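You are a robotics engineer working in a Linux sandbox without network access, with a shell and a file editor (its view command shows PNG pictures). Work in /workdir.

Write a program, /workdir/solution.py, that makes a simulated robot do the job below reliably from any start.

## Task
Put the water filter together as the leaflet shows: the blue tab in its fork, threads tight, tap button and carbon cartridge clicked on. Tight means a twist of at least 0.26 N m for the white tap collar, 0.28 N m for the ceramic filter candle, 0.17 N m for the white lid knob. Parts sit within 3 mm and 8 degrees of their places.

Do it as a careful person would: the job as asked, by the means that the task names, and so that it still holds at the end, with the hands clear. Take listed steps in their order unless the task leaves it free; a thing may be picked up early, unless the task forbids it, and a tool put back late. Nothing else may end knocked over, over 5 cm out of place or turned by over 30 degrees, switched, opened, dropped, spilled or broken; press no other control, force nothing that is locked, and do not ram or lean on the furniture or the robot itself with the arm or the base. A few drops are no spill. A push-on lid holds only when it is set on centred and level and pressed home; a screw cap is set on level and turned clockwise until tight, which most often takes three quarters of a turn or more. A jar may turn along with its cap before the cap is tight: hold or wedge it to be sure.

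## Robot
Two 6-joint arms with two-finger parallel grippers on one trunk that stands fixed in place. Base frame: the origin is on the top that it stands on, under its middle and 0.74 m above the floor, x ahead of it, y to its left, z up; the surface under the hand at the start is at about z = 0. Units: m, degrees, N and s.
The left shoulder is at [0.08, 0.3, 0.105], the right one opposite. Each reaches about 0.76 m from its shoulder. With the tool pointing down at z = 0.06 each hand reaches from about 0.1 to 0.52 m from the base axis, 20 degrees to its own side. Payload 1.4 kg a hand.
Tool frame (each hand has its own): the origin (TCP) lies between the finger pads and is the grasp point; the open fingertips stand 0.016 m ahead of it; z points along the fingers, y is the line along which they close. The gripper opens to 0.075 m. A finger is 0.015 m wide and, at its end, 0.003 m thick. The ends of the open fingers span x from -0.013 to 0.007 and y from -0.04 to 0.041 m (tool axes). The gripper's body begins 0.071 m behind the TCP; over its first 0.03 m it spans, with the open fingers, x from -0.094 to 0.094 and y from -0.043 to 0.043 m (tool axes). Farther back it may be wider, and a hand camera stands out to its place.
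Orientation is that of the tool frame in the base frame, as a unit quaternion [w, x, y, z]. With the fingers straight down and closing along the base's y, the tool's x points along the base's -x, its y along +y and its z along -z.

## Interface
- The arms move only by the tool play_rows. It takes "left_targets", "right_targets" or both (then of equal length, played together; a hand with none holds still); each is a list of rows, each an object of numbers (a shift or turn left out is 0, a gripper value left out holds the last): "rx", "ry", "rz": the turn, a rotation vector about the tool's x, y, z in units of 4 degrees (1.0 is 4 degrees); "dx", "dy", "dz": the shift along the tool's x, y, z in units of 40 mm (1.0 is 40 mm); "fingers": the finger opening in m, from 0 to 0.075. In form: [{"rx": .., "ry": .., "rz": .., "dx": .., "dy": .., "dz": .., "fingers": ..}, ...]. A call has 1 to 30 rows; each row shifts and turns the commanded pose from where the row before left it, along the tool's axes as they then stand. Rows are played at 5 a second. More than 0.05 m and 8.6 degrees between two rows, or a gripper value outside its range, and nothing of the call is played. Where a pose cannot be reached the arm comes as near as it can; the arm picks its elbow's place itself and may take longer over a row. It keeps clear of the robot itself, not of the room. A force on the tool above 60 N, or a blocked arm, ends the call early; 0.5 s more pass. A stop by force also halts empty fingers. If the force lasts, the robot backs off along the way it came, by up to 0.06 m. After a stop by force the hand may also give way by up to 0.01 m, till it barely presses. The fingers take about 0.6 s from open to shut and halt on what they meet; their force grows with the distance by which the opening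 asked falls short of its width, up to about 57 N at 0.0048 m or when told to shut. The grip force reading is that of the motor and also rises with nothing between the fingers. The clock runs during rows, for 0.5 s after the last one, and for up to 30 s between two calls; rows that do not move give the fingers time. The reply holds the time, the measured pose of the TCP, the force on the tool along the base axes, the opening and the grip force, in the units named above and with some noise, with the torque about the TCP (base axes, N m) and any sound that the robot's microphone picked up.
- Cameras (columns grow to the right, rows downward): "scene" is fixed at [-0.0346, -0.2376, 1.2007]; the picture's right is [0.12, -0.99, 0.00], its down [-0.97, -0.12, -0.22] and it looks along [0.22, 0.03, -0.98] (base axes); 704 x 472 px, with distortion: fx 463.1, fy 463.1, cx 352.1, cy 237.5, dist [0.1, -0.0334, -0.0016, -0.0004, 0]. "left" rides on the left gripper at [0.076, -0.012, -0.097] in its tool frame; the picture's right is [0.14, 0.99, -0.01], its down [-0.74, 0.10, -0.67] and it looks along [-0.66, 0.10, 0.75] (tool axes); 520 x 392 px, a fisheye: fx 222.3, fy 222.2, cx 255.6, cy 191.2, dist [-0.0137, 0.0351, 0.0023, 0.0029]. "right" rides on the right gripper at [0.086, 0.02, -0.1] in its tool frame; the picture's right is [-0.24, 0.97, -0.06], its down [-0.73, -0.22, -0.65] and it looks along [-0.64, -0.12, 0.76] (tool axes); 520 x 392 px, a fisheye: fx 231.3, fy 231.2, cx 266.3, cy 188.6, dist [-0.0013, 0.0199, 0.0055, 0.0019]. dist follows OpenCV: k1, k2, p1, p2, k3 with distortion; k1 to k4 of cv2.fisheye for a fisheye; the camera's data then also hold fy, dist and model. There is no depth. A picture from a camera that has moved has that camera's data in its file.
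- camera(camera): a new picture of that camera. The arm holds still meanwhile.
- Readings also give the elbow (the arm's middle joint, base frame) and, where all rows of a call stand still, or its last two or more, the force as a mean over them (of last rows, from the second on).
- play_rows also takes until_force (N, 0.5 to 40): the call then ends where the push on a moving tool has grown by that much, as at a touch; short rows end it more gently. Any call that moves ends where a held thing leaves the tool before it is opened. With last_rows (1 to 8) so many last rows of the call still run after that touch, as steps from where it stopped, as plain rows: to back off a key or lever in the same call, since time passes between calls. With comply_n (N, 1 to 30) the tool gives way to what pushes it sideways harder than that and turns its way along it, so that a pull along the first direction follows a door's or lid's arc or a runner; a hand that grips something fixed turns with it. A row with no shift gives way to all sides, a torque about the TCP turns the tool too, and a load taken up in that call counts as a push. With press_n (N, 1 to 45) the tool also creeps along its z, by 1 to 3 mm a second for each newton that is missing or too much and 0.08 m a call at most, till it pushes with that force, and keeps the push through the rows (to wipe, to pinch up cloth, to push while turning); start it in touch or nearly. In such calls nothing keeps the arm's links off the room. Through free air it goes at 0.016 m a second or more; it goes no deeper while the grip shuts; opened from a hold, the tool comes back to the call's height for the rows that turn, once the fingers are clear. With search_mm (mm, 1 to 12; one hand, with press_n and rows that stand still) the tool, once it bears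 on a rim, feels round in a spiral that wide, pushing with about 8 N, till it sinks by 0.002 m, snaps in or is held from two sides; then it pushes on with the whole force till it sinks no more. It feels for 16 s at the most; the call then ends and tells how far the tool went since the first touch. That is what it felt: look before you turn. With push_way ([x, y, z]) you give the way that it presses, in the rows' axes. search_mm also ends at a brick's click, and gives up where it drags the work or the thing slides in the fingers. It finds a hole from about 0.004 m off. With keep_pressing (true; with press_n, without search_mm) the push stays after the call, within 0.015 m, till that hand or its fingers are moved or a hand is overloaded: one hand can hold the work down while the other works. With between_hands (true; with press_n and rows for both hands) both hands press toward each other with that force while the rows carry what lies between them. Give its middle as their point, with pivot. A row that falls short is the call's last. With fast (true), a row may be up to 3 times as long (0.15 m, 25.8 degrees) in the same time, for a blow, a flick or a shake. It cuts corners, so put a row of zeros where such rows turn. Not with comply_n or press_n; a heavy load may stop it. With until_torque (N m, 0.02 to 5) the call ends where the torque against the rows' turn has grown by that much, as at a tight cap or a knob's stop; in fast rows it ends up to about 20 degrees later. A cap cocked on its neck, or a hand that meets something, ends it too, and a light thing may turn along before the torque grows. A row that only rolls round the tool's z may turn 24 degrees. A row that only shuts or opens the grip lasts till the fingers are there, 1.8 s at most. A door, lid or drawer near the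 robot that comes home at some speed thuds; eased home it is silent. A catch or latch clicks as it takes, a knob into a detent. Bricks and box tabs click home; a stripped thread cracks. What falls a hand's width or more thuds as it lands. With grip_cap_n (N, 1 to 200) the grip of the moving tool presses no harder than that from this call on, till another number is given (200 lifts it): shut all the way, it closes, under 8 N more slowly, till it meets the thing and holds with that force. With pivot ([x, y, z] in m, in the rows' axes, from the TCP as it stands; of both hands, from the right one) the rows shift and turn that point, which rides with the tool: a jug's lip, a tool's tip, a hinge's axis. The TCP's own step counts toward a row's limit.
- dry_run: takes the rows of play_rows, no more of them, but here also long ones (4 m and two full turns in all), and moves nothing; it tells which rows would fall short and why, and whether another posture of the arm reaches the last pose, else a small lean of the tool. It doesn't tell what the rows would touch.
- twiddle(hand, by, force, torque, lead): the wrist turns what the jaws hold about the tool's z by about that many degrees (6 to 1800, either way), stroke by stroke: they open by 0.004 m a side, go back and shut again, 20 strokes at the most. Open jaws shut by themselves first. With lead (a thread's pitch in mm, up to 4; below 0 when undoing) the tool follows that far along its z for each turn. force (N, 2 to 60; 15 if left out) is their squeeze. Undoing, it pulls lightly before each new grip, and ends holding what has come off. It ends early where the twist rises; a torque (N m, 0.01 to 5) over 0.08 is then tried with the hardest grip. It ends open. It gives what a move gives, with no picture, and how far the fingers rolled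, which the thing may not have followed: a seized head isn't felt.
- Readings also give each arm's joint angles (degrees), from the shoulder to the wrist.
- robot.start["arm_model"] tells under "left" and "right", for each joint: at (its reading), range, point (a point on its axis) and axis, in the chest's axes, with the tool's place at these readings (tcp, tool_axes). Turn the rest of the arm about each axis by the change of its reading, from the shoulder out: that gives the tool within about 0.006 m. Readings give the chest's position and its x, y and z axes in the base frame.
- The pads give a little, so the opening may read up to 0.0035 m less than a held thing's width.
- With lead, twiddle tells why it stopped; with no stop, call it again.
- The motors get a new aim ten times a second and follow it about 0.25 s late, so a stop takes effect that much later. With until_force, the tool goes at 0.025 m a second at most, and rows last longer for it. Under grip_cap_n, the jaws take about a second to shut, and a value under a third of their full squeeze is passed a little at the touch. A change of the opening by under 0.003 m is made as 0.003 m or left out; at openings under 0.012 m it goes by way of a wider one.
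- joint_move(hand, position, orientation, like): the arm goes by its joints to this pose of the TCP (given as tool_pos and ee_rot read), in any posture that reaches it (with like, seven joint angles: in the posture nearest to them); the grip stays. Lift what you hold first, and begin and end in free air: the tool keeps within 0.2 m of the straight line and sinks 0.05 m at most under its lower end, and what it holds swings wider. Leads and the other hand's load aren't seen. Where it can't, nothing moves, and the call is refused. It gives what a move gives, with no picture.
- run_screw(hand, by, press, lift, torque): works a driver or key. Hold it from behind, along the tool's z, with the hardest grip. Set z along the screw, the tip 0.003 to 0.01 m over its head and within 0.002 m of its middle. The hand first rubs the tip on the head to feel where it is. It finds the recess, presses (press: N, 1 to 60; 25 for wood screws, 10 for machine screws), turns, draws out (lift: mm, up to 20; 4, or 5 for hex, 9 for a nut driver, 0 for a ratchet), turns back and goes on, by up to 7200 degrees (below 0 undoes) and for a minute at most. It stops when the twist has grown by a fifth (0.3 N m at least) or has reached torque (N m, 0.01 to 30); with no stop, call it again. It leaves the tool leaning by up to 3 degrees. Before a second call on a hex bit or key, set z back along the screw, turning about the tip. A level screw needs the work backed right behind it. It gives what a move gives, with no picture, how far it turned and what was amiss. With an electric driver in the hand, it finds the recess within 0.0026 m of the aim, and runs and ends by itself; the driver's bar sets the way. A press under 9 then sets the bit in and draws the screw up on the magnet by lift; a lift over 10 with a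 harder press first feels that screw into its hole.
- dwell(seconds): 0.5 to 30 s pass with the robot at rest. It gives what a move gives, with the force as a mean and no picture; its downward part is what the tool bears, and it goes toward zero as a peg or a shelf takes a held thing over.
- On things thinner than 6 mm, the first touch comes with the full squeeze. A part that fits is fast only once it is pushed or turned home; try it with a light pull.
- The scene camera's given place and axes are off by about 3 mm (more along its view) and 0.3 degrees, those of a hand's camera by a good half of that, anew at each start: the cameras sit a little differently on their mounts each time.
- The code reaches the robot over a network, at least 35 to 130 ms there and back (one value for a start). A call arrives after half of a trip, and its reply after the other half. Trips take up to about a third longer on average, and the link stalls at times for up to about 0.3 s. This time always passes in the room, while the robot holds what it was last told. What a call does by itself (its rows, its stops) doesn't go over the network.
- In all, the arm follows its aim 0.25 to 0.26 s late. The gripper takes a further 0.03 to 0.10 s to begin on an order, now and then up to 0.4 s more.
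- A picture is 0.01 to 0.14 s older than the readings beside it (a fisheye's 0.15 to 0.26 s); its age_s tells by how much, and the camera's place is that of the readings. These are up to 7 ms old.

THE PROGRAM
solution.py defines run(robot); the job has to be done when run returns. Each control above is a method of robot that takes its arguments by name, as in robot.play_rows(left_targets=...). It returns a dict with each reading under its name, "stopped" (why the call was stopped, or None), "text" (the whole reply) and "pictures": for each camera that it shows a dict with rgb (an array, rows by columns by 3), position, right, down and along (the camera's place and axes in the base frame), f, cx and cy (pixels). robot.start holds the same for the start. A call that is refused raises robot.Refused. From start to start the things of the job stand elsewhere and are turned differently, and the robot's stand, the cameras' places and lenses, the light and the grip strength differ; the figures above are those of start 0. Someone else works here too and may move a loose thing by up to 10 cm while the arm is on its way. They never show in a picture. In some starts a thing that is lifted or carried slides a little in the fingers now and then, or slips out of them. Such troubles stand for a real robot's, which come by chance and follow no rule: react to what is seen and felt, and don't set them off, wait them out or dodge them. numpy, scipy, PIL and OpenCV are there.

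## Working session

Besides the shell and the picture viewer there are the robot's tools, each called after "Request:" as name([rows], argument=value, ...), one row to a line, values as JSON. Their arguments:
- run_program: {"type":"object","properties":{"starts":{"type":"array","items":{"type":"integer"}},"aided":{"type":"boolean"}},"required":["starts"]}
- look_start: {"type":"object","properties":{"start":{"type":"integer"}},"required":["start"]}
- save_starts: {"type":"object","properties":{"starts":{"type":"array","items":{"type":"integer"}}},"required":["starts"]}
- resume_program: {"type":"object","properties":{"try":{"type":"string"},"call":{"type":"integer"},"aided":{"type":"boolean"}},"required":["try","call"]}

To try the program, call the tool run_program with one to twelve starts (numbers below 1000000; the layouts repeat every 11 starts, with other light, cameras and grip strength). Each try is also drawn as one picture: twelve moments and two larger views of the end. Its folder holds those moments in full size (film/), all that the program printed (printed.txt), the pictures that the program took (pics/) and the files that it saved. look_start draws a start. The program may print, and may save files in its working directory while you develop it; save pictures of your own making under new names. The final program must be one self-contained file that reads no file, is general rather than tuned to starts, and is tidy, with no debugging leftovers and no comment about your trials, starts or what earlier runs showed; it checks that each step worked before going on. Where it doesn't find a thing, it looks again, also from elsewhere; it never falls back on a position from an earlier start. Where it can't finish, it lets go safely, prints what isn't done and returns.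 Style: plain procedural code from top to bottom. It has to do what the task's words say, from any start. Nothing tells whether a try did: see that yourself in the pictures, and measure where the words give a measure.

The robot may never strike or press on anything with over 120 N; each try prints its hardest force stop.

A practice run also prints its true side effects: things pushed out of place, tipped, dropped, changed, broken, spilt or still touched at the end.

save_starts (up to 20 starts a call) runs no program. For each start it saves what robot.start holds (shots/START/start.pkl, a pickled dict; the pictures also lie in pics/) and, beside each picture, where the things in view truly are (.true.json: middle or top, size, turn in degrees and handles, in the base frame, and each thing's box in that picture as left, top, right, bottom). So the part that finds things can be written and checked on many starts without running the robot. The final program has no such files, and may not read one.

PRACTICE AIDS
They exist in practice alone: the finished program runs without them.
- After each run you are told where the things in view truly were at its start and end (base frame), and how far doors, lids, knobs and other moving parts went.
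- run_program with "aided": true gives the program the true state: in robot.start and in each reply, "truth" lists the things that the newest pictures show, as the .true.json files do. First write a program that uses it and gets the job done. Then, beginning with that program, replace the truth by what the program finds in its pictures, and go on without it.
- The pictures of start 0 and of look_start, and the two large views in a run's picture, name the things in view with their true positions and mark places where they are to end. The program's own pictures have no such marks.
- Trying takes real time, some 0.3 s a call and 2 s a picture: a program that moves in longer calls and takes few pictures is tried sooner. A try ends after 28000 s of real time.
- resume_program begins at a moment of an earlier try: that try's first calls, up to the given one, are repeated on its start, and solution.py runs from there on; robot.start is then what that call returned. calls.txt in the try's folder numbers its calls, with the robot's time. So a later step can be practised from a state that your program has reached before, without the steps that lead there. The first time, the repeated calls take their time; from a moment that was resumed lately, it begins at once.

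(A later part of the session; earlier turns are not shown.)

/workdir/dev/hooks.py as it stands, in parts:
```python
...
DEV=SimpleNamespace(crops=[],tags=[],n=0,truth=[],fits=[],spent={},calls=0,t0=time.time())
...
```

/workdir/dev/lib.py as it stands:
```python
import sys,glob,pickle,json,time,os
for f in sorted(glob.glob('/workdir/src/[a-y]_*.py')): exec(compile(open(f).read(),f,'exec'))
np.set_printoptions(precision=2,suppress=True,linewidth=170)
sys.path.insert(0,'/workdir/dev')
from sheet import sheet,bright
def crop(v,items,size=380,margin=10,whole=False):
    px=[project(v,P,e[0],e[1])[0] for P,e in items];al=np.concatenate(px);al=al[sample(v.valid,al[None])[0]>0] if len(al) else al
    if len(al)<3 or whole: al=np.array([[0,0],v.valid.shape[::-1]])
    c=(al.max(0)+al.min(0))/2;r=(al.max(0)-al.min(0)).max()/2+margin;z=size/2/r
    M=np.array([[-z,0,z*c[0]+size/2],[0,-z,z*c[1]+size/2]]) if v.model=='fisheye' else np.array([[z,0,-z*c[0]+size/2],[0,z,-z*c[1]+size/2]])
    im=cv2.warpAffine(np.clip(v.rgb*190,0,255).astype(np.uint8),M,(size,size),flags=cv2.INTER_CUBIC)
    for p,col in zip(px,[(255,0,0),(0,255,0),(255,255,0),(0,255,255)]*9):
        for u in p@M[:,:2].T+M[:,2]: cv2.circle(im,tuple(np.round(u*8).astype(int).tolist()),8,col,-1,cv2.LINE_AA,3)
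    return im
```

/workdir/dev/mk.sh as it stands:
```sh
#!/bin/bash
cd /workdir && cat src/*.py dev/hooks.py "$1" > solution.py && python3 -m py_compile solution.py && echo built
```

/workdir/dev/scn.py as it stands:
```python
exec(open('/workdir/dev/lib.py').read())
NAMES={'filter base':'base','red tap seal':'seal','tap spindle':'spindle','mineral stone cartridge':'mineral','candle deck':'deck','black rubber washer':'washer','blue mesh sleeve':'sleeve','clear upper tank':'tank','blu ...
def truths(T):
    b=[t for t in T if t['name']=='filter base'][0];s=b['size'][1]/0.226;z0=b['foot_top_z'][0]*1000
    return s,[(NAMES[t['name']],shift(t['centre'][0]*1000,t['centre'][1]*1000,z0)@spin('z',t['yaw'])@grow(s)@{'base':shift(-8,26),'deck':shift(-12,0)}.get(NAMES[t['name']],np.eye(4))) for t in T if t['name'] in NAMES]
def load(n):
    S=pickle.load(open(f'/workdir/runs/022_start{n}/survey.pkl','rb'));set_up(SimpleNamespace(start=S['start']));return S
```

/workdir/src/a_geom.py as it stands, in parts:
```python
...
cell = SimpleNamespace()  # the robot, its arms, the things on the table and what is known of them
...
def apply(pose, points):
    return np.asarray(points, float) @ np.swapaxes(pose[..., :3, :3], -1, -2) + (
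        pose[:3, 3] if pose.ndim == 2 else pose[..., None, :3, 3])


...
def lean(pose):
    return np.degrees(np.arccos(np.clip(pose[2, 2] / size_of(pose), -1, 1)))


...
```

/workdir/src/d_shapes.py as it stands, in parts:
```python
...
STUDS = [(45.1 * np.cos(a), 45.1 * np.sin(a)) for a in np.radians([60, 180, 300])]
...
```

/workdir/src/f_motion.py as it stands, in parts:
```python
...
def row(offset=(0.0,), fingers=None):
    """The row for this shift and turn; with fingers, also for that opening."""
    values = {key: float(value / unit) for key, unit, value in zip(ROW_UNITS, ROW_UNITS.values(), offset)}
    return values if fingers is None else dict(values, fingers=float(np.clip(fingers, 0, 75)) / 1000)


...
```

View /tmp/v.jpg

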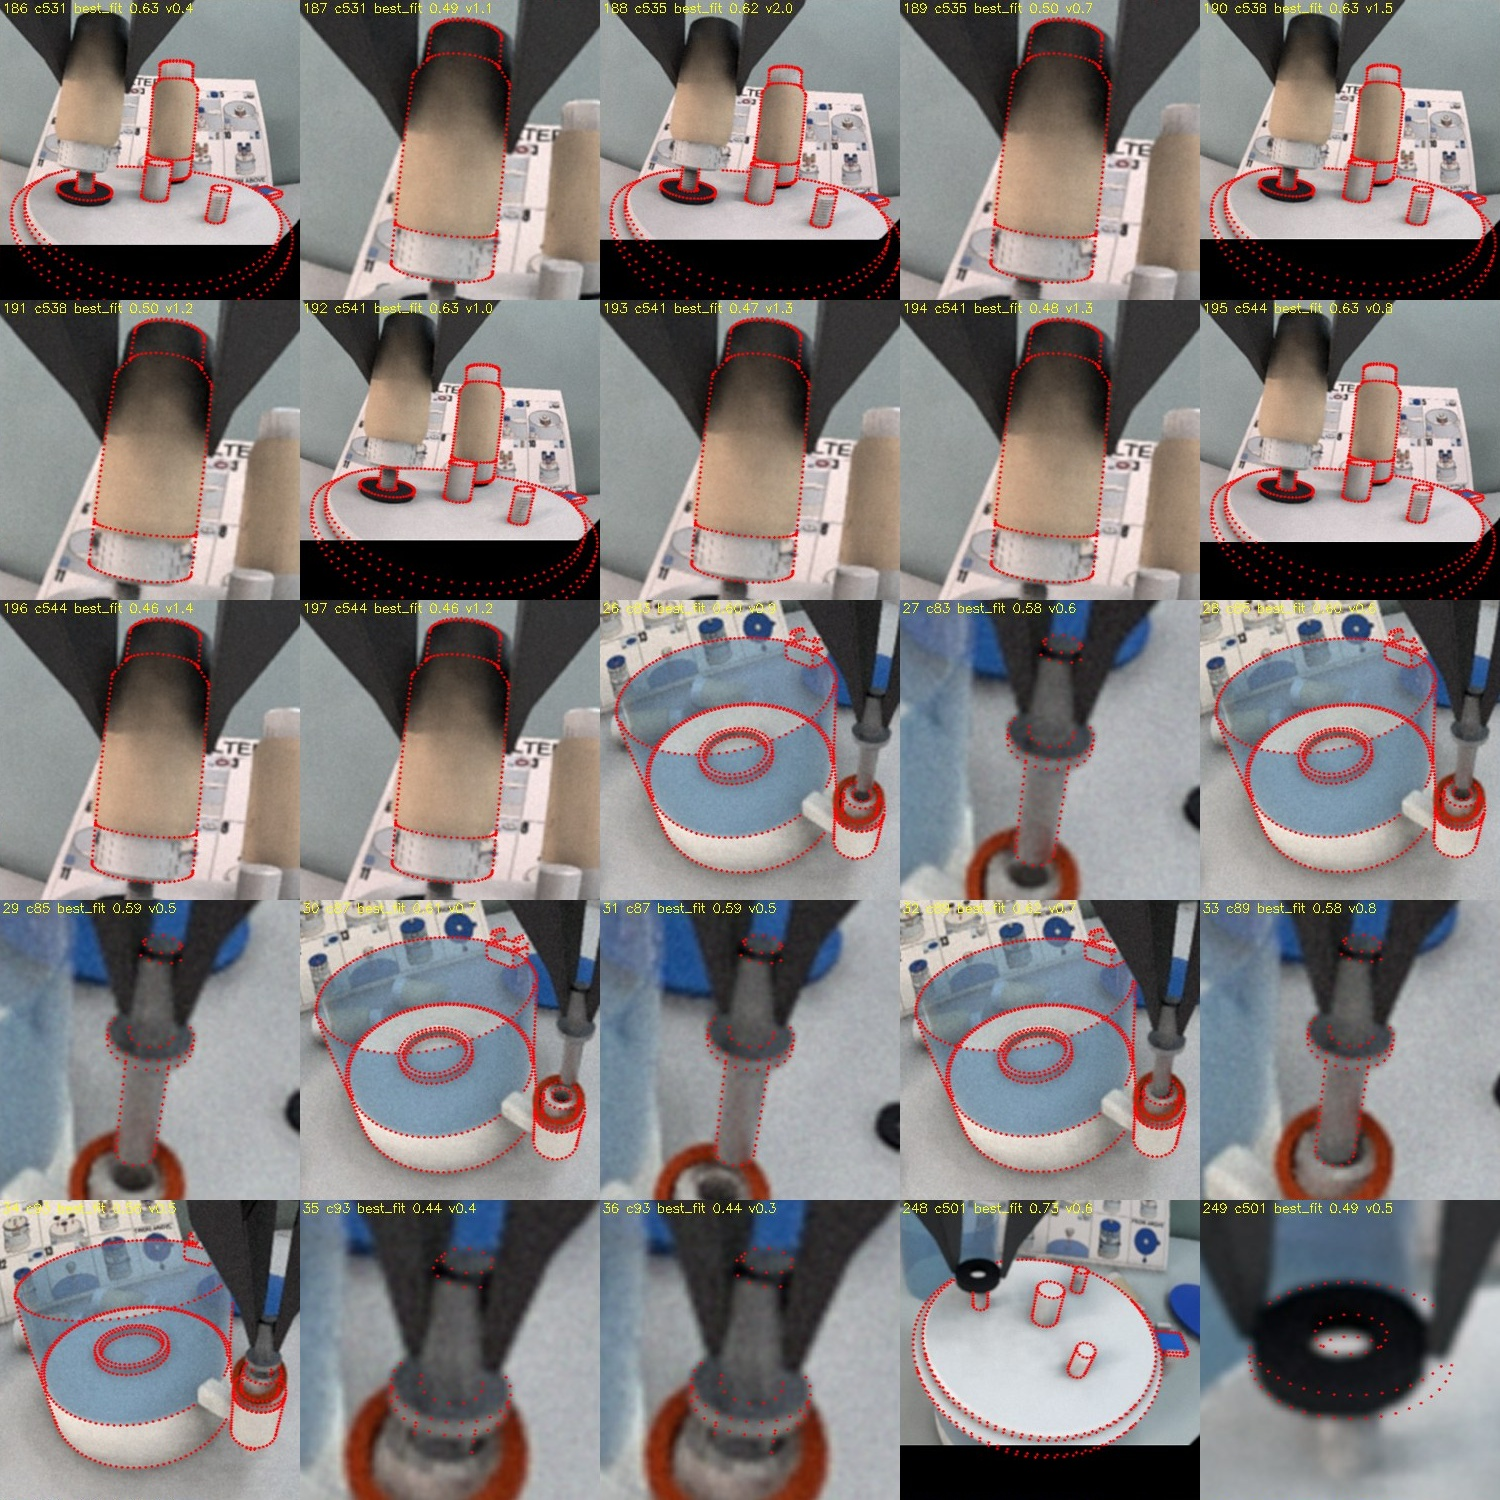

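```bash
cd /workdir && cat > /tmp/d.py <<'E'
exec(open('/workdir/dev/scn.py').read())
F=pickle.load(open('/workdir/runs/042_start3/fits.pkl','rb'))
last=None
for f in F:
    if 520<=f['call']<=560 and f['who']=='check_hold' and f['call']!=last:
        last=f['call'];T=[t for t in f['truth'] if t['name'] in('ceramic filter candle','black rubber washer') and t['centre'][2]>0.1]
        p=f['found'].pose
        print(f['call'],apply(p,(0,0,46.5)).round(1),p[:3,3].round(1),round(lean(p),1),[(t['name'][:3],(np.array(t['centre'])*1000).round().tolist(),t['tilt'],t['foot_top_z'][0]) for t in T if t['centre'][1]>-0.03])
    elif 520<=f['call']<=536 and f['who']=='locate': print('  stud',[apply(f['found'].pose,(*s,132+2)).round(1).tolist() for s in STUDS[:1]])
E
python3 /tmp/d.py; cat > exp/e30.py <<'E'
def experiment(robot):
    def show(r): print({k[5:]:r[k] for k in r if k.startswith('left_') and k[5:9] in('open','fing','tool','cont')},r['stopped'],[(t['centre'],t['tilt']) for t in DEV.truth if 'seal' in t['name']])
    robot.camera(camera='left')
    for o in (33,29,25):
        r=robot.play_rows(left_targets=[row(fingers=o)]*4,grip_cap_n=200);robot.camera(camera='left');show(r)
    r=robot.play_rows(left_targets=[row((-3.4,0,-9.4))]*2);robot.camera(camera='left');show(r)
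cell.arms=[];cell.reply={'time_s':0}
E
dev/mk.sh exp/e30.py
```

```text
  stud [[231.7, -49.0, 0.6]]
  stud [[231.7, -49.0, 0.6]]
  stud [[476.6, -53.2, 127.3]]
525 [424.1   6.1 202.4] [427.3   6.2 158.4] 4.2 [('bla', [425.0, 1.0, 128.0], 0, 0.126)]
  stud [[476.1, -52.3, 127.4]]
527 [426.9   5.3 193.1] [426.5   4.4 148.9] 1.3 [('bla', [425.0, 1.0, 128.0], 0, 0.126)]
  stud [[475.7, -52.9, 127.5]]
529 [427.5   3.4 191.7] [428.8   3.4 147.6] 1.7 [('bla', [425.0, 1.0, 128.0], 0, 0.126)]
  stud [[476.0, -52.6, 127.7]]
531 [427.7   4.4 190.7] [426.9   4.4 146.5] 1.1 [('bla', [425.0, 1.0, 128.0], 0, 0.126)]
  stud [[474.9, -53.3, 126.3]]
535 [433.    1.5 189.6] [435.1   0.5 145.4] 3.0 [('bla', [425.0, 1.0, 128.0], 0, 0.126)]
538 [431.    1.1 191.1] [431.6   0.3 146.9] 1.2 [('bla', [425.0, 1.0, 128.0], 0, 0.126)]
541 [428.9   3.4 190.3] [430.7   1.8 146.1] 3.1 [('bla', [425.0, 1.0, 128.0], 0, 0.126)]
544 [426.5   5.  190.5] [428.4   3.7 146.4] 3.0 [('bla', [425.0, 1.0, 128.0], 0, 0.126)]
547 [428.1   3.7 191.3] [429.2   2.  147.2] 2.5 [('bla', [425.0, 1.0, 128.0], 0, 0.126)]
550 [428.8   3.2 190.4] [430.8   1.6 146.3] 3.3 [('bla', [425.0, 1.0, 128.0], 0, 0.126)]
553 [428.5   5.5 190.2] [430.6   4.  146.2] 3.4 [('bla', [425.0, 1.0, 128.0], 0, 0.126)]
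556 [426.7   2.9 190.5] [428.4   1.4 146.4] 2.9 [('bla', [425.0, 1.0, 128.0], 0, 0.126)]
559 [421.2   6.2 190.3] [420.7   5.6 146.1] 1.0 [('bla', [426.0, 1.0, 128.0], 0, 0.126)]
built
```

Request:
resume_program(try="042_start7", call=21, aided=true)

```text
start 7: the program ran to its end; ended at 67 s after 9 calls; force stops 0; side effects: none; picture: runs/043_start7/film.png
truly, at the start (base frame, m): filter base middle [0.366, 0.205, 0.061], turned -110.0 degrees; red tap seal middle [0.138, 0.043, 0.0], turned -23.0 degrees; tap spindle middle [0.492, 0.26, 0.028], turned 59.0 degrees; mineral stone cartridge middle [0.135, 0.426, 0.017], turned -68.0 degrees; candle deck middle [0.456, -0.036, 0.02], turned -99.0 degrees; black rubber washer middle [0.228, 0.446, 0.0], turned 98.0 degrees; blue mesh sleeve middle [0.394, 0.592, 0.032], turned 59.0 degrees; black rubber washer middle [0.457, -0.215, 0.0], turned 81.0 degrees; blue mesh sleeve middle [0.267, -0.164, 0.032], turned -127.0 degrees; black rubber washer middle [0.336, 0.021, 0.0], turned -161.0 degrees; blue mesh sleeve middle [0.189, -0.253, 0.032], turned -16.0 degrees; clear upper tank middle [0.491, 0.39, 0.055], turned -95.0 degrees; blue filter lid middle [0.689, 0.572, 0.021], turned -67.0 degrees; white tap collar middle [0.308, 0.3, 0.008], turned -58.0 degrees; blue tap button middle [0.167, 0.339, 0.007], turned 124.0 degrees; black carbon cartridge middle [0.259, 0.62, 0.012], turned -8.0 degrees
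truly, at the end (base frame, m): filter base middle [0.366, 0.205, 0.061], turned -110.0 degrees; red tap seal middle [0.136, 0.043, 0.0], turned -25.0 degrees; tap spindle middle [0.492, 0.26, 0.028], turned 59.0 degrees; mineral stone cartridge middle [0.135, 0.426, 0.017], turned -68.0 degrees; candle deck middle [0.456, -0.036, 0.02], turned -99.0 degrees; black rubber washer middle [0.228, 0.446, 0.0], turned 98.0 degrees; blue mesh sleeve middle [0.394, 0.592, 0.032], turned 59.0 degrees; black rubber washer middle [0.457, -0.215, 0.0], turned 81.0 degrees; blue mesh sleeve middle [0.267, -0.164, 0.032], turned -127.0 degrees; black rubber washer middle [0.336, 0.021, 0.0], turned -161.0 degrees; blue mesh sleeve middle [0.189, -0.253, 0.032], turned -16.0 degrees; clear upper tank middle [0.491, 0.39, 0.055], turned -95.0 degrees; blue filter lid middle [0.689, 0.572, 0.021], turned -67.0 degrees; white tap collar middle [0.308, 0.3, 0.008], turned -58.0 degrees; blue tap button middle [0.167, 0.339, 0.007], turned 124.0 degrees; black carbon cartridge middle [0.259, 0.62, 0.012], turned -8.0 degrees
```

```bash
cd /workdir && cat runs/043_start7/log.txt; cat > dev/pv.py <<'E'
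# crops near the fingertips: files...
import sys,glob,cv2,numpy as np
ims=[cv2.resize(cv2.imread(f)[::-1,::-1][130:290,180:350],None,fx=1.8,fy=1.8,interpolation=cv2.INTER_CUBIC) for f in sys.argv[1:]]
ims=[np.clip(i*(200/np.percentile(i,90)),0,255).astype(np.uint8) for i in ims]
while len(ims)%5 and len(ims)>5: ims.append(ims[0]*0)
cv2.imwrite('/tmp/v.jpg',np.vstack([np.hstack(ims[i:i+5]) for i in range(0,len(ims),5)]))
E
python3 dev/pv.py $(ls runs/043_start7/pics/*left.png | tail -5) $(ls runs/042_start7/pics/*left.png | sed -n 7,11p)
```

```text
{'tool_pos': [0.1405, 0.0411, 0.0191], 'contact_force': [-0.4, 1.1, 3.2], 'opening': 0.0331, 'finger_force': 0.4} None [([0.138, 0.043, 0.0], 0)]
{'tool_pos': [0.14, 0.0409, 0.0193], 'contact_force': [0.4, -0.7, 1.1], 'opening': 0.0289, 'finger_force': 0.5} None [([0.137, 0.043, 0.0], 0)]
{'tool_pos': [0.1396, 0.0407, 0.0193], 'contact_force': [0.3, -0.2, 2.6], 'opening': 0.0251, 'finger_force': 1.1} None [([0.136, 0.042, 0.0], 0)]
{'tool_pos': [0.1401, 0.0409, 0.0383], 'contact_force': [0.8, 1.5, -1.7], 'opening': 0.0251, 'finger_force': 0.1} None [([0.136, 0.043, 0.0], 0)]
real 37 cpu 1 {'camera': [5, 4, 0], 'play_rows': [4, 4, 258]}
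```

View /tmp/v.jpg

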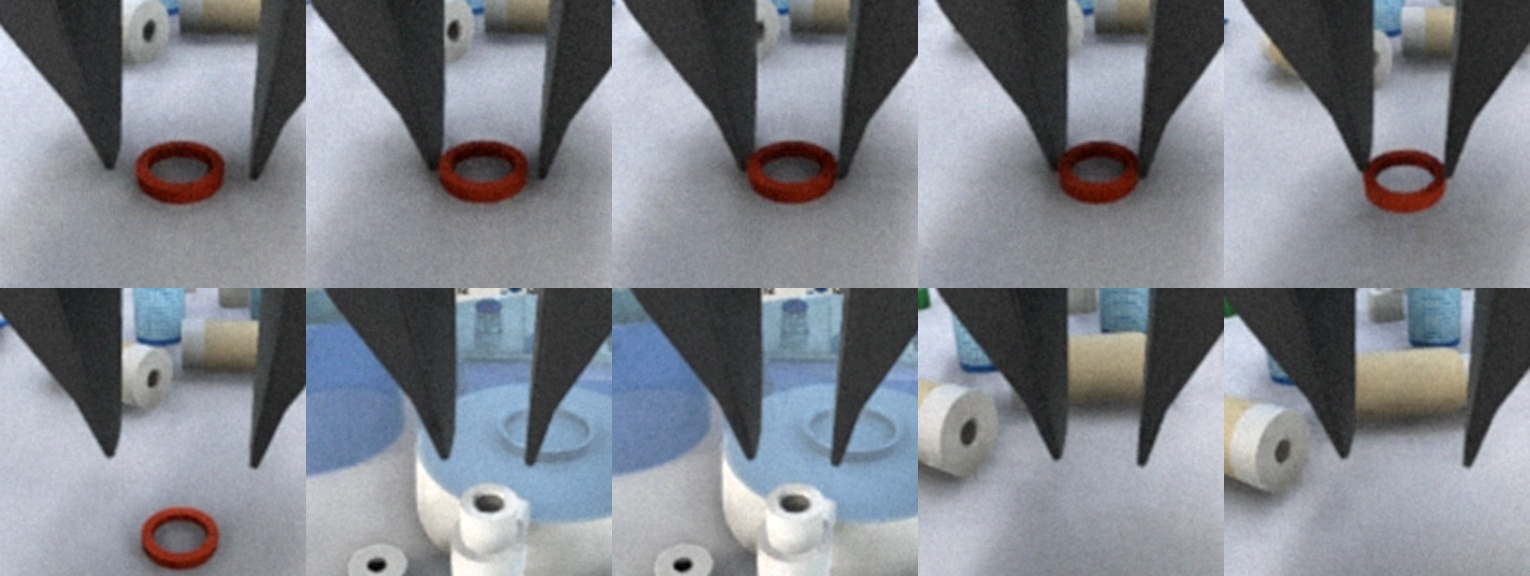

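```bash
cd /workdir && wc -l src/*.py && cat src/a_geom.py src/b_bodies.py
```

```text
   86 src/a_geom.py
  122 src/b_bodies.py
  171 src/c_vision.py
   70 src/d_shapes.py
  117 src/e_arm.py
  196 src/f_motion.py
  141 src/g_look.py
  241 src/h_scene.py
  202 src/i_plan.py
  139 src/j_hands.py
  227 src/k_build.py
   68 src/z_run.py
 1780 total
"""Puts the water filter together in the leaflet's order. Lengths are in mm, angles in degrees."""
from types import SimpleNamespace

import cv2
import numpy as np
from numpy.linalg import inv
from scipy import ndimage
from scipy.spatial import ConvexHull
from scipy.spatial.transform import Rotation
from scipy.special import expit

UP = np.array([0.0, 0.0, 1.0])
cell = SimpleNamespace()  # the robot, its arms, the things on the table and what is known of them


class Trouble(Exception):
    """A step did not work out."""


class Lost(Trouble):
    """A thing is not where it was last seen."""


# ---------------------------------------------------------------- poses
# A pose is a 4 x 4 matrix. A thing's pose also holds its size against the shapes given below.

def shift(x=0.0, y=0.0, z=0.0):
    pose = np.eye(4)
    pose[:3, 3] = x, y, z
    return pose


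def spin(axis, degrees):
    """The turn about the axis "x", "y" or "z"; a stack of them for an array of angles."""
    i, j = {"x": (1, 2), "y": (2, 0), "z": (0, 1)}[axis]
    pose = np.tile(np.eye(4), np.shape(degrees) + (1, 1))
    pose[..., i, i] = pose[..., j, j] = np.cos(np.radians(degrees))
    pose[..., j, i] = np.sin(np.radians(degrees))
    pose[..., i, j] = -pose[..., j, i]
    return pose


def nudge(offset):
    """The pose with this shift (first three values) and rotation vector (last three)."""
    pose = shift(*offset[:3])
    pose[:3, :3] = cv2.Rodrigues(np.radians(np.array(offset[3:6], float)))[0]
    return pose


def offset_of(pose):
    return np.r_[pose[:3, 3], Rotation.from_matrix(pose[:3, :3]).as_rotvec(degrees=True)]


def grow(factor):
    return np.diag([factor, factor, factor, 1.0])


def size_of(pose):
    return norm(pose[:3, 0])


def apply(pose, points):
    return np.asarray(points, float) @ np.swapaxes(pose[..., :3, :3], -1, -2) + (
        pose[:3, 3] if pose.ndim == 2 else pose[..., None, :3, 3])


def norm(vectors):
    return np.linalg.norm(vectors, axis=-1)


def wrap(degrees):
    return (degrees + 180.0) % 360.0 - 180.0


def bearing(vector):
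    return np.degrees(np.arctan2(vector[..., 1], vector[..., 0]))


def lean(pose):
    return np.degrees(np.arccos(np.clip(pose[2, 2] / size_of(pose), -1, 1)))


def slopes_of(function, values):
    """The derivatives of the function by each of the values, along the last axis."""
    here = function(values)
    return np.stack([function(values + 1e-3 * step) - here for step in np.eye(len(values))], -1) * 1e3


# ---------------------------------------------------------------- shapes: lists of bodies

FAR = 60.0  # distances to a shape are known up to this
PITCH = 2.0  # of the table's map
MAP = np.stack(np.meshgrid(np.arange(-80, 800, PITCH), np.arange(-860, 920, PITCH), 0.0, indexing="ij"), -1)[:, :, 0]


def circle(radius, height, count):
    angles = np.arange(count) * 2 * np.pi / count
    return np.stack([radius * np.cos(angles), radius * np.sin(angles), np.full(count, float(height))], 1)


def lathe(profile, x=0.0, y=0.0, clear=False):
    """A body of revolution. profile: its corners, clockwise from the top; each a radius, a height, and the
    weight of that edge where it shows as a crease and not as a contour."""
    corners = np.array(profile, float)
    (radius, top), bottom = corners[:, :2].max(0), corners[:, 1].min()
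    grid = np.zeros((int((top - bottom + 2 * FAR) * 5) + 2, int((radius + FAR) * 5) + 2), np.uint8)
    cv2.fillPoly(grid, [np.round((corners[:, :2] + (0, FAR - bottom)) * 5).astype(np.int32)], 1)
    outside, within = (cv2.distanceTransform(mask, cv2.DIST_L2, 5) for mask in (1 - grid, grid))
    return {"corners": corners, "grid": (outside - np.maximum(within - 1, 0)) / 5, "pose": shift(x, y), "clear": clear,
            "low": np.array([-radius, -radius, bottom]), "high": np.array([radius, radius, top]),
            "points": np.concatenate([circle(r, z, 20) for r, z, _ in corners])}


def post(x, y, radius, top, bottom=0.0):
    return lathe([(0, top, 0), (radius, top, 1), (radius, bottom, 1), (0, bottom, 0)], x, y)


def hull(corners, weight=1.0):
    """A convex body with these corners; its sharp edges count with this weight."""
    corners = np.array(corners, float)
    body = ConvexHull(corners)
    lines = [corners[np.delete(face, k)] for i, face in enumerate(body.simplices)
             for k, j in enumerate(body.neighbors[i])
             if j > i and weight and body.equations[i, :3] @ body.equations[j, :3] < 0.9]
    return {"planes": np.unique(body.equations.round(5), axis=0), "lines": lines, "weight": weight, "points": corners,
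            "pose": np.eye(4), "clear": False, "low": corners.min(0), "high": corners.max(0)}


def box(xs, ys, zs, weight=1.0):
    return hull([(x, y, z) for x in xs for y in ys for z in zs], weight)


def heap(area, height, slope=0.0):
    """A body of this height that covers an area of the table's map, and leans away from the robot by this slope."""
    pose = np.eye(4)
    pose[0, 2] = slope
    return {"map": cv2.distanceTransform(np.uint8(~area), cv2.DIST_L2, 5) * PITCH, "pose": pose, "clear": True,
            "low": MAP[0, 0] - 20 * UP, "high": MAP[-1, -1] + height * UP}


def placed(shape, pose):
    return [dict(body, pose=pose @ body["pose"]) for body in shape]


def distances(shape, points, most=FAR):
    """How far each point lies outside the shape, up to most."""
    flat = points.reshape(-1, 3)
    nearest = np.full(len(flat), most)
    for body in shape:
        size = size_of(body["pose"])
        middle = apply(body["pose"], (body["low"] + body["high"]) / 2)
        near = np.flatnonzero(np.abs(flat[:, 1] - middle[1]) < size * norm(body["high"] - body["low"]) / 2 + most)
        local = apply(inv(body["pose"]), flat[near])
        within = np.all((local > body["low"] - most) & (local < body["high"] + most), -1)
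        near, local = near[within], local[within]
        if "planes" in body:
            found = (local @ body["planes"][:, :3].T + body["planes"][:, 3]).max(1)
        elif "map" in body:
            cells = ((local[:, :2] - body["low"][:2]) / PITCH + 0.5).astype(int).clip(0, np.array(body["map"].shape) - 1)
            found = np.maximum(body["map"][cells[:, 0], cells[:, 1]], local[:, 2] - body["high"][2])
        else:
            column = np.minimum(np.hypot(local[:, 0], local[:, 1]), body["high"][0] + FAR) * 5 + 0.5
            found = body["grid"][((local[:, 2] - body["low"][2] + FAR) * 5 + 0.5).astype(int), column.astype(int)]
        nearest[near] = np.minimum(nearest[near], found * size)
    return nearest.reshape(points.shape[:-1])


def body_outline(body, eye, spacing):
    """Pieces of a body's edges and flanks as seen from eye: each its points, directions and weight."""
    lines = [(a, b, body["weight"]) for a, b in body.get("lines", [])]
    corners = body.get("corners", np.zeros((0, 3)))
    facing = np.arctan2(eye[1], eye[0])
    for (r0, z0, _), (r, z, weight), (r2, z2, _) in zip(np.roll(corners, 1, 0), corners, np.roll(corners, -1, 0)):
        if r > 0:
            out = apply(spin("z", np.degrees(facing)), circle(1, 0, int(np.clip(2 * np.pi * r / spacing, 10, 120))))
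            before, after = ((out @ eye - r) * fall + (eye[2] - z) * run for fall, run in ((z0 - z, r - r0), (z - z2, r2 - r)))
            weights = np.where(before * after < 0, 1.0, weight)
            yield (r * out + z * UP)[weights > 0], np.cross(UP, out)[weights > 0], weights[weights > 0]
        if z - z2 > 0.5 and max(r, r2) > 0:
            cosine = (r + (r2 - r) * (eye[2] - z) / (z2 - z)) / max(np.hypot(*eye[:2]), 1e-6)
            for a in (facing + np.arccos(cosine) * side for side in (1, -1) if abs(cosine) < 1):
                out = np.array([np.cos(a), np.sin(a), 0.0])
                lines.append((r * out + z * UP, r2 * out + z2 * UP, 1.0))
    for a, b, weight in lines:
        count = int(norm(b - a) / spacing + 0.3)
        yield (a + (np.arange(count)[:, None] + 0.5) / max(count, 1) * (b - a),
               np.tile((b - a) / norm(b - a), (count, 1)), weight)


def outline(shape, eye, pitch):
    """Points on the shape's edges and flanks, pitch apart as seen from eye, with directions and weights."""
    points, ways, weights = [], [], []
    for body in shape:
        local = apply(inv(body["pose"]), eye)
        for piece, way, weight in body_outline(body, local, pitch * norm(local - (body["low"] + body["high"]) / 2)):
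            points.append(apply(body["pose"], piece))
            ways.append(way @ body["pose"][:3, :3].T)
            weights.append(np.ones(len(piece)) * weight)
    return np.concatenate(points), np.concatenate(ways), np.concatenate(weights)


def hidden(screen, points, eye, length=330):
    """Which points the screen, a shape, hides from eye."""
    length = min(norm(points - eye).max(initial=0) - 25, length)
    steps = np.r_[0.7, 1.3, np.arange(2.0, 30.0, 1.4), np.arange(30.0, length, 3.0)]
    rays = (eye - points) / norm(eye - points)[:, None]
    along = points[:, None] + rays[:, None] * steps[:, None]
    return (distances([body for body in screen if not body["clear"]], along, 0.0) < -0.15).any(1)
```

```bash
cd /workdir && cat src/i_plan.py
```

```text
# ---------------------------------------------------------------- choosing an arm and a grasp

def part(seat, rim, rests, height, depth, width, tilts, squeeze, aside=0.0):
    """seat: its height in the filter; rim: the height that it has to clear on its way down; rests: how far above
    its seat it may stay before it is pushed or screwed home. The fingers pinch it at this height, depth beyond the
    tool's point, where it has this width, with this squeeze; tilts: the hand's least, best and greatest tilt."""
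    return SimpleNamespace(seat=seat, rim=rim, rests=rests, height=height, depth=depth, width=width, squeeze=squeeze,
                           tilts=np.arange(tilts[0], tilts[2] + 1.0, 4), tilt=tilts[1], aside=aside)


PARTS = {
    "seal": part(71.5, 88.7, 17, 3.4, 13, 29.8, (0, 20, 40), 0),
    "spindle": part(53.2, 88.7, 0, 50, 8, 9.6, (0, 20, 52), 25),
    "collar": part(77.8, 113.4, 4.5, 11, 10, 31.6, (0, 20, 40), 40),
    "button": part(104, 113.4, 4, 8, 10, 26.8, (0, 20, 40), 40),
    "mineral": part(46.5, 51.3, 0, 36, 11, 24.8, (-8, 10, 32), 30),
    "carbon": part(76.6, 85.8, 7, 18, 7, 53.6, (-8, 10, 32), 40),
    "deck": part(112.9, 127.5, 0, 33, 6, 16.8, (12, 30, 60), 57),
    "washer": part(132.2, 150.6, 0, 3.4, 13, 33.6, (8, 25, 44), 14),
    "candle": part(138, 150.6, 6, 55, 4, 37.4, (58, 64, 86), 40),
    "candle's top": part(138, 231, 0, 90, 8, 28.4, (20, 45, 68), 57),
    "sleeve": part(131.3, 231, 0, 55, 6, 45.8, (32, 45, 68), 8),
    "tank": part(125.2, 231, 0, 107, 7, 2.1, (36, 55, 72), 57, 82.3),
    "lid": part(234.7, 241.6, 0, 29, 10, 23, (24, 40, 60), 57),
    "knob": part(269.8, 281.2, 8, 21, 8, 34.6, (28, 45, 60), 40),
}
TURNS = np.arange(-180.0, 180.0, 10.0)
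ROLLS = np.array([0.0, -12, 12, -24, 24])  # the turns of a grasp round a candle that lies
HOVER = 36.0  # the hand looks at a thing from this far above its grasp


def grasp_of(kind, pose, turn, tilt, way=0):
    """The tool pose for this grasp; a stack of them for an array of turns.
    way: how the hand is turned against a candle that lies; 180 takes the other side of the tank's wall."""
    spec, lying = PARTS[kind], lean(pose) > 45
    height = spec.height + np.clip(tilt - 48, 0, 7) * (kind in ("deck", "lid"))  # keeps the camera off the table
    pinch = pose @ shift(z=height) @ spin("x", 0 if spec.aside else way) @ spin("z", turn)
    pinch = pinch @ shift(y=-spec.aside if way else spec.aside) @ grow(1 / size_of(pose))
    hand = pinch @ spin("y", -tilt) @ DOWN @ shift(-0.35 * spec.depth * np.clip(tilt / 15, -1, 1), 0, -spec.depth)
    hand[..., :3, 3] -= lying * np.abs(turn)[..., None] / 3.2 * hand[..., :3, 2]
    return hand


def open_width(kind, way=0):
    return min(PARTS[kind].width * cell.size + (30 if way % 180 else 16), 75.0)


def merits(arm, tools, lifts, opening, around):
    """How good each tool pose is, reached from so far above; -inf where it does not do."""
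    joints = np.array([joints_for(arm, shift(z=lift) @ tools) for lift in lifts])
    margin = joint_margin(joints).min(0)
    able, gap = margin > 2, np.full(margin.shape, ROOM)
    for level in joints:
        if able.any():
            gap[able] = np.minimum(gap[able], clearance(arm, level[able], opening, around))
            able &= gap > 1.5
    merit = np.minimum(gap, 12) + 0.6 * np.minimum(margin, 14) - 0.025 * norm(joints[0, ..., 4:] - (90, 0))
    return np.where(able, merit, -np.inf)


def stroke_merits(merit):
    """For each turn (last axis), how good the clockwise stroke that begins there is, and how far it can go."""
    following = np.minimum.accumulate([np.roll(merit, k, -1) for k in range(13)])
    worth = np.moveaxis(np.minimum(following, 3 * following - 26), 0, -1)[..., 3:] + 1.2 * np.arange(3, 13) - 12
    return worth.max(-1), 10.0 * (worth.argmax(-1) + 3)


def grasps(thing, pose, lifts, tilts, ways, turns):
    """The merits of the grasps of the thing at this pose, by arm, way, tilt and turn."""
    around, found = obstacles(thing), []
    for way in ways:
        tools = np.array([grasp_of(thing.kind, pose, turns, tilt, way) for tilt in tilts])
        found.append([merits(arm, tools, lifts, open_width(thing.kind, way), around) - 5 * bool(way % 180) for arm in cell.arms])
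    return np.swapaxes(found, 0, 1) - 0.15 * np.abs(turns) * (lean(pose) > 45)


def choices(thing, seated=False):
    """The tilts, ways and turns with which the thing may be picked up; fewer if it is to be seated with that grasp."""
    spec = PARTS[thing.kind]
    tilts = spec.tilts if seated else np.arange(46.0, 135, 6) if thing.lying else np.r_[-40.0:48:4, 48:65:2]
    ways = (0, 180) if spec.aside else (0, 180, 24, -24, 156, 204) if thing.lying and not seated else (0,)
    return tilts, ways, ROLLS if thing.lying else TURNS


def planner(thing, known, seated):
    """A function that gives the best plan to carry the thing with one grasp between the known pose and another.
    With seated, the known pose is the thing's seat and ends the way; else it is where the way begins."""
    spec, (tilts, ways, pick_turns) = PARTS[thing.kind], choices(thing, seated)
    put_turns = ROLLS[:1] if thing.lying and not seated else TURNS
    top = (spec.rim - spec.seat) * cell.size + 14
    at_known = grasps(thing, known, *(((3, top / 2, top), tilts, ways, put_turns) if seated else
                                      ((0, HOVER), tilts, ways, pick_turns)))
    at_known, strokes = stroke_merits(at_known) if seated and thing.kind in TWISTS else (at_known, None)
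    able = at_known > -np.inf
    some = np.ix_((0, 1), able.any((0, 2, 3)), able.any((0, 1, 3)))
    ways, tilts, at_known = np.array(ways)[some[1].ravel()], tilts[some[2].ravel()], at_known[some]

    def plan(pose):
        at_pose = grasps(thing, pose, (0, HOVER), tilts, ways, pick_turns if seated else put_turns)
        picks, puts = (at_pose, at_known) if seated else (at_known, at_pose)
        pick, put = picks[..., :, None], puts[..., None, :]
        merit = np.minimum(pick, put) + 0.2 * pick + 0.5 * put - 0.12 * np.abs(tilts - spec.tilt)[:, None, None]
        if thing.kind == "deck":
            merit = np.where(np.eye(len(TURNS), dtype=bool), merit, -np.inf)
        arm, way, tilt, i, j = np.unravel_index(merit.argmax(), merit.shape)
        if merit.max() > -np.inf:
            return SimpleNamespace(arm=cell.arms[arm], way=ways[way], tilt=tilts[tilt], pick=pick_turns[i], put=put_turns[j],
                                   stroke=strokes is not None and strokes[some][arm, way, tilt, j], merit=merit.max())

    return plan if able.any() else lambda pose: None


def free_places(thing, away_from=()):
    """Poses on the bare table where the thing could be set down: between the arms, or away from these things."""
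    radius = (50 if thing.lying else 100 if thing.kind == "deck" else thing.shape[0]["high"][0]) * cell.size
    bare = cv2.distanceTransform(np.uint8(cell.bare), cv2.DIST_L2, 5)[::10, ::10] * PITCH
    places = MAP[::10, ::10] + cell.errors[TABLE] * UP
    others = [it for it in cell.things if it is not thing]
    gaps = [norm(places[..., :2] - footprint(it)[0]) - footprint(it)[1] - 30 * (it.lying or it is cell.base) for it in others]
    room = np.min([bare] + gaps + [distances(STAND, places + 20 * UP, 200.0)], 0) - radius
    reach = np.max([norm(places - arm.foot[:3, 3]) for arm in cell.arms], 0)
    reach = -np.min([norm(places - it.pose[:3, 3]) for it in away_from], 0).clip(0, 400) if away_from else reach
    merit = np.where((room > 14) & (places[..., 0] > 120), np.minimum(room, 60) - 0.3 * reach, -np.inf)
    while merit.max() > -np.inf:
        place = places[np.unravel_index(merit.argmax(), merit.shape)]
        merit[norm(places - place) < 55] = -np.inf
        for turn in range(0, 360, 45) if thing.lying or thing.kind == "deck" else (0,):
            yield shift(*place) @ spin("z", turn) @ grow(cell.size) @ (LYING if thing.lying else np.eye(4))


def stopovers(thing, to_seat):
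    """Ways to the seat by a place where the thing is set down: each its merit, the thing, the first plan and that place."""
    from_here, best = planner(thing, thing.pose, False), -np.inf
    for count, pose in enumerate(free_places(thing)):
        first = from_here(pose)
        second = first and to_seat(pose)
        if second:
            merit = 0.6 * min(first.merit, second.merit) + 0.2 * (first.merit + second.merit) - 8
            best = max(best, merit)
            yield merit, thing, first, pose
        if count > 200 or best + count / 6 > 20:
            break


def clearing(thing):
    """The move of a neighbour that is in the way of the hand: that neighbour, the plan and its new place; or None."""
    def ease():
        return max(grasps(thing, thing.pose, (0, HOVER), *choices(thing)).max(), 0)

    hindered, others = ease(), [it for it in cell.things if it is not thing and it is not cell.base and not it.stopovers]
    for neighbour in sorted(others, key=lambda it: norm(footprint(it)[0] - footprint(thing)[0]) - footprint(it)[1])[:4]:
        cell.things.remove(neighbour)
        helps = ease() > hindered + 4
        cell.things.append(neighbour)
        from_here = helps and planner(neighbour, neighbour.pose, False)
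        for pose in free_places(neighbour, (thing, cell.base)) if helps else ():
            if (plan := from_here(pose)) and plan.merit > 20:
                return neighbour, plan, pose


def next_carry(kind, goal):
    """The best next move to get a part of this kind to the goal: a thing, the plan and the stopover if there is one.
    Parts that are hard to get at are fetched out first, while the filter is still low."""
    ways = []
    for thing in [thing for thing in cell.things if thing.kind == kind]:
        to_seat = planner(thing, goal, True)
        options = [(plan.merit, thing, plan, None) for plan in [to_seat(thing.pose)] if plan]
        if thing.stopovers < 3 and not (options and options[0][0] > 15):
            options += stopovers(thing, to_seat)
        if all(way[2].merit < 8 for way in options) and (way := clearing(thing)):
            return way
        ways += sorted(options, key=lambda way: way[0])[-1:]
    if not ways:
        raise Trouble(f"no hand can bring the {kind} to its place")
    return max(ways, key=lambda way: way[0] + 100 * (way[3] is not None and way[2].merit < 18))[1:]


def best_hand(tools, tilts, lifts, opening, strokes):
    """The best arm, tilt and turn for work at the tool poses tools(turn, tilt), and how far it can turn from there."""
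    found, around = [], obstacles(cell.base) + placed(cell.built, cell.base.pose)
    for arm in cell.arms:
        near = norm(true_tool(arm)[:3, 3] - tools(0, tilts[0])[:3, 3]) < 120
        merit = merits(arm, np.array([tools(TURNS, tilt) for tilt in tilts]), lifts, opening, around)
        merit, stroke = stroke_merits(merit) if strokes else (merit, np.zeros(merit.shape))
        merit += 5 * near - 0.1 * np.abs(np.array(tilts) - 20)[:, None]
        i, j = np.unravel_index(merit.argmax(), merit.shape)
        found.append((merit[i, j], arm, tilts[i], TURNS[j], stroke[i, j]))
    best = max(found, key=lambda each: each[0])
    if best[0] == -np.inf:
        raise Trouble("no hand gets there")
    return best[1:]


def seat_of(kind, stud=0):
    """Where a part belongs, in the base's axes."""
    if kind in ("seal", "spindle", "collar", "button"):
        return shift(0, TAP_Y, PARTS[kind].seat)
    if kind in ("washer", "candle", "sleeve"):
        return shift(*cell.studs[stud], PARTS[kind].seat)
    return shift(z=PARTS[kind].seat)
```

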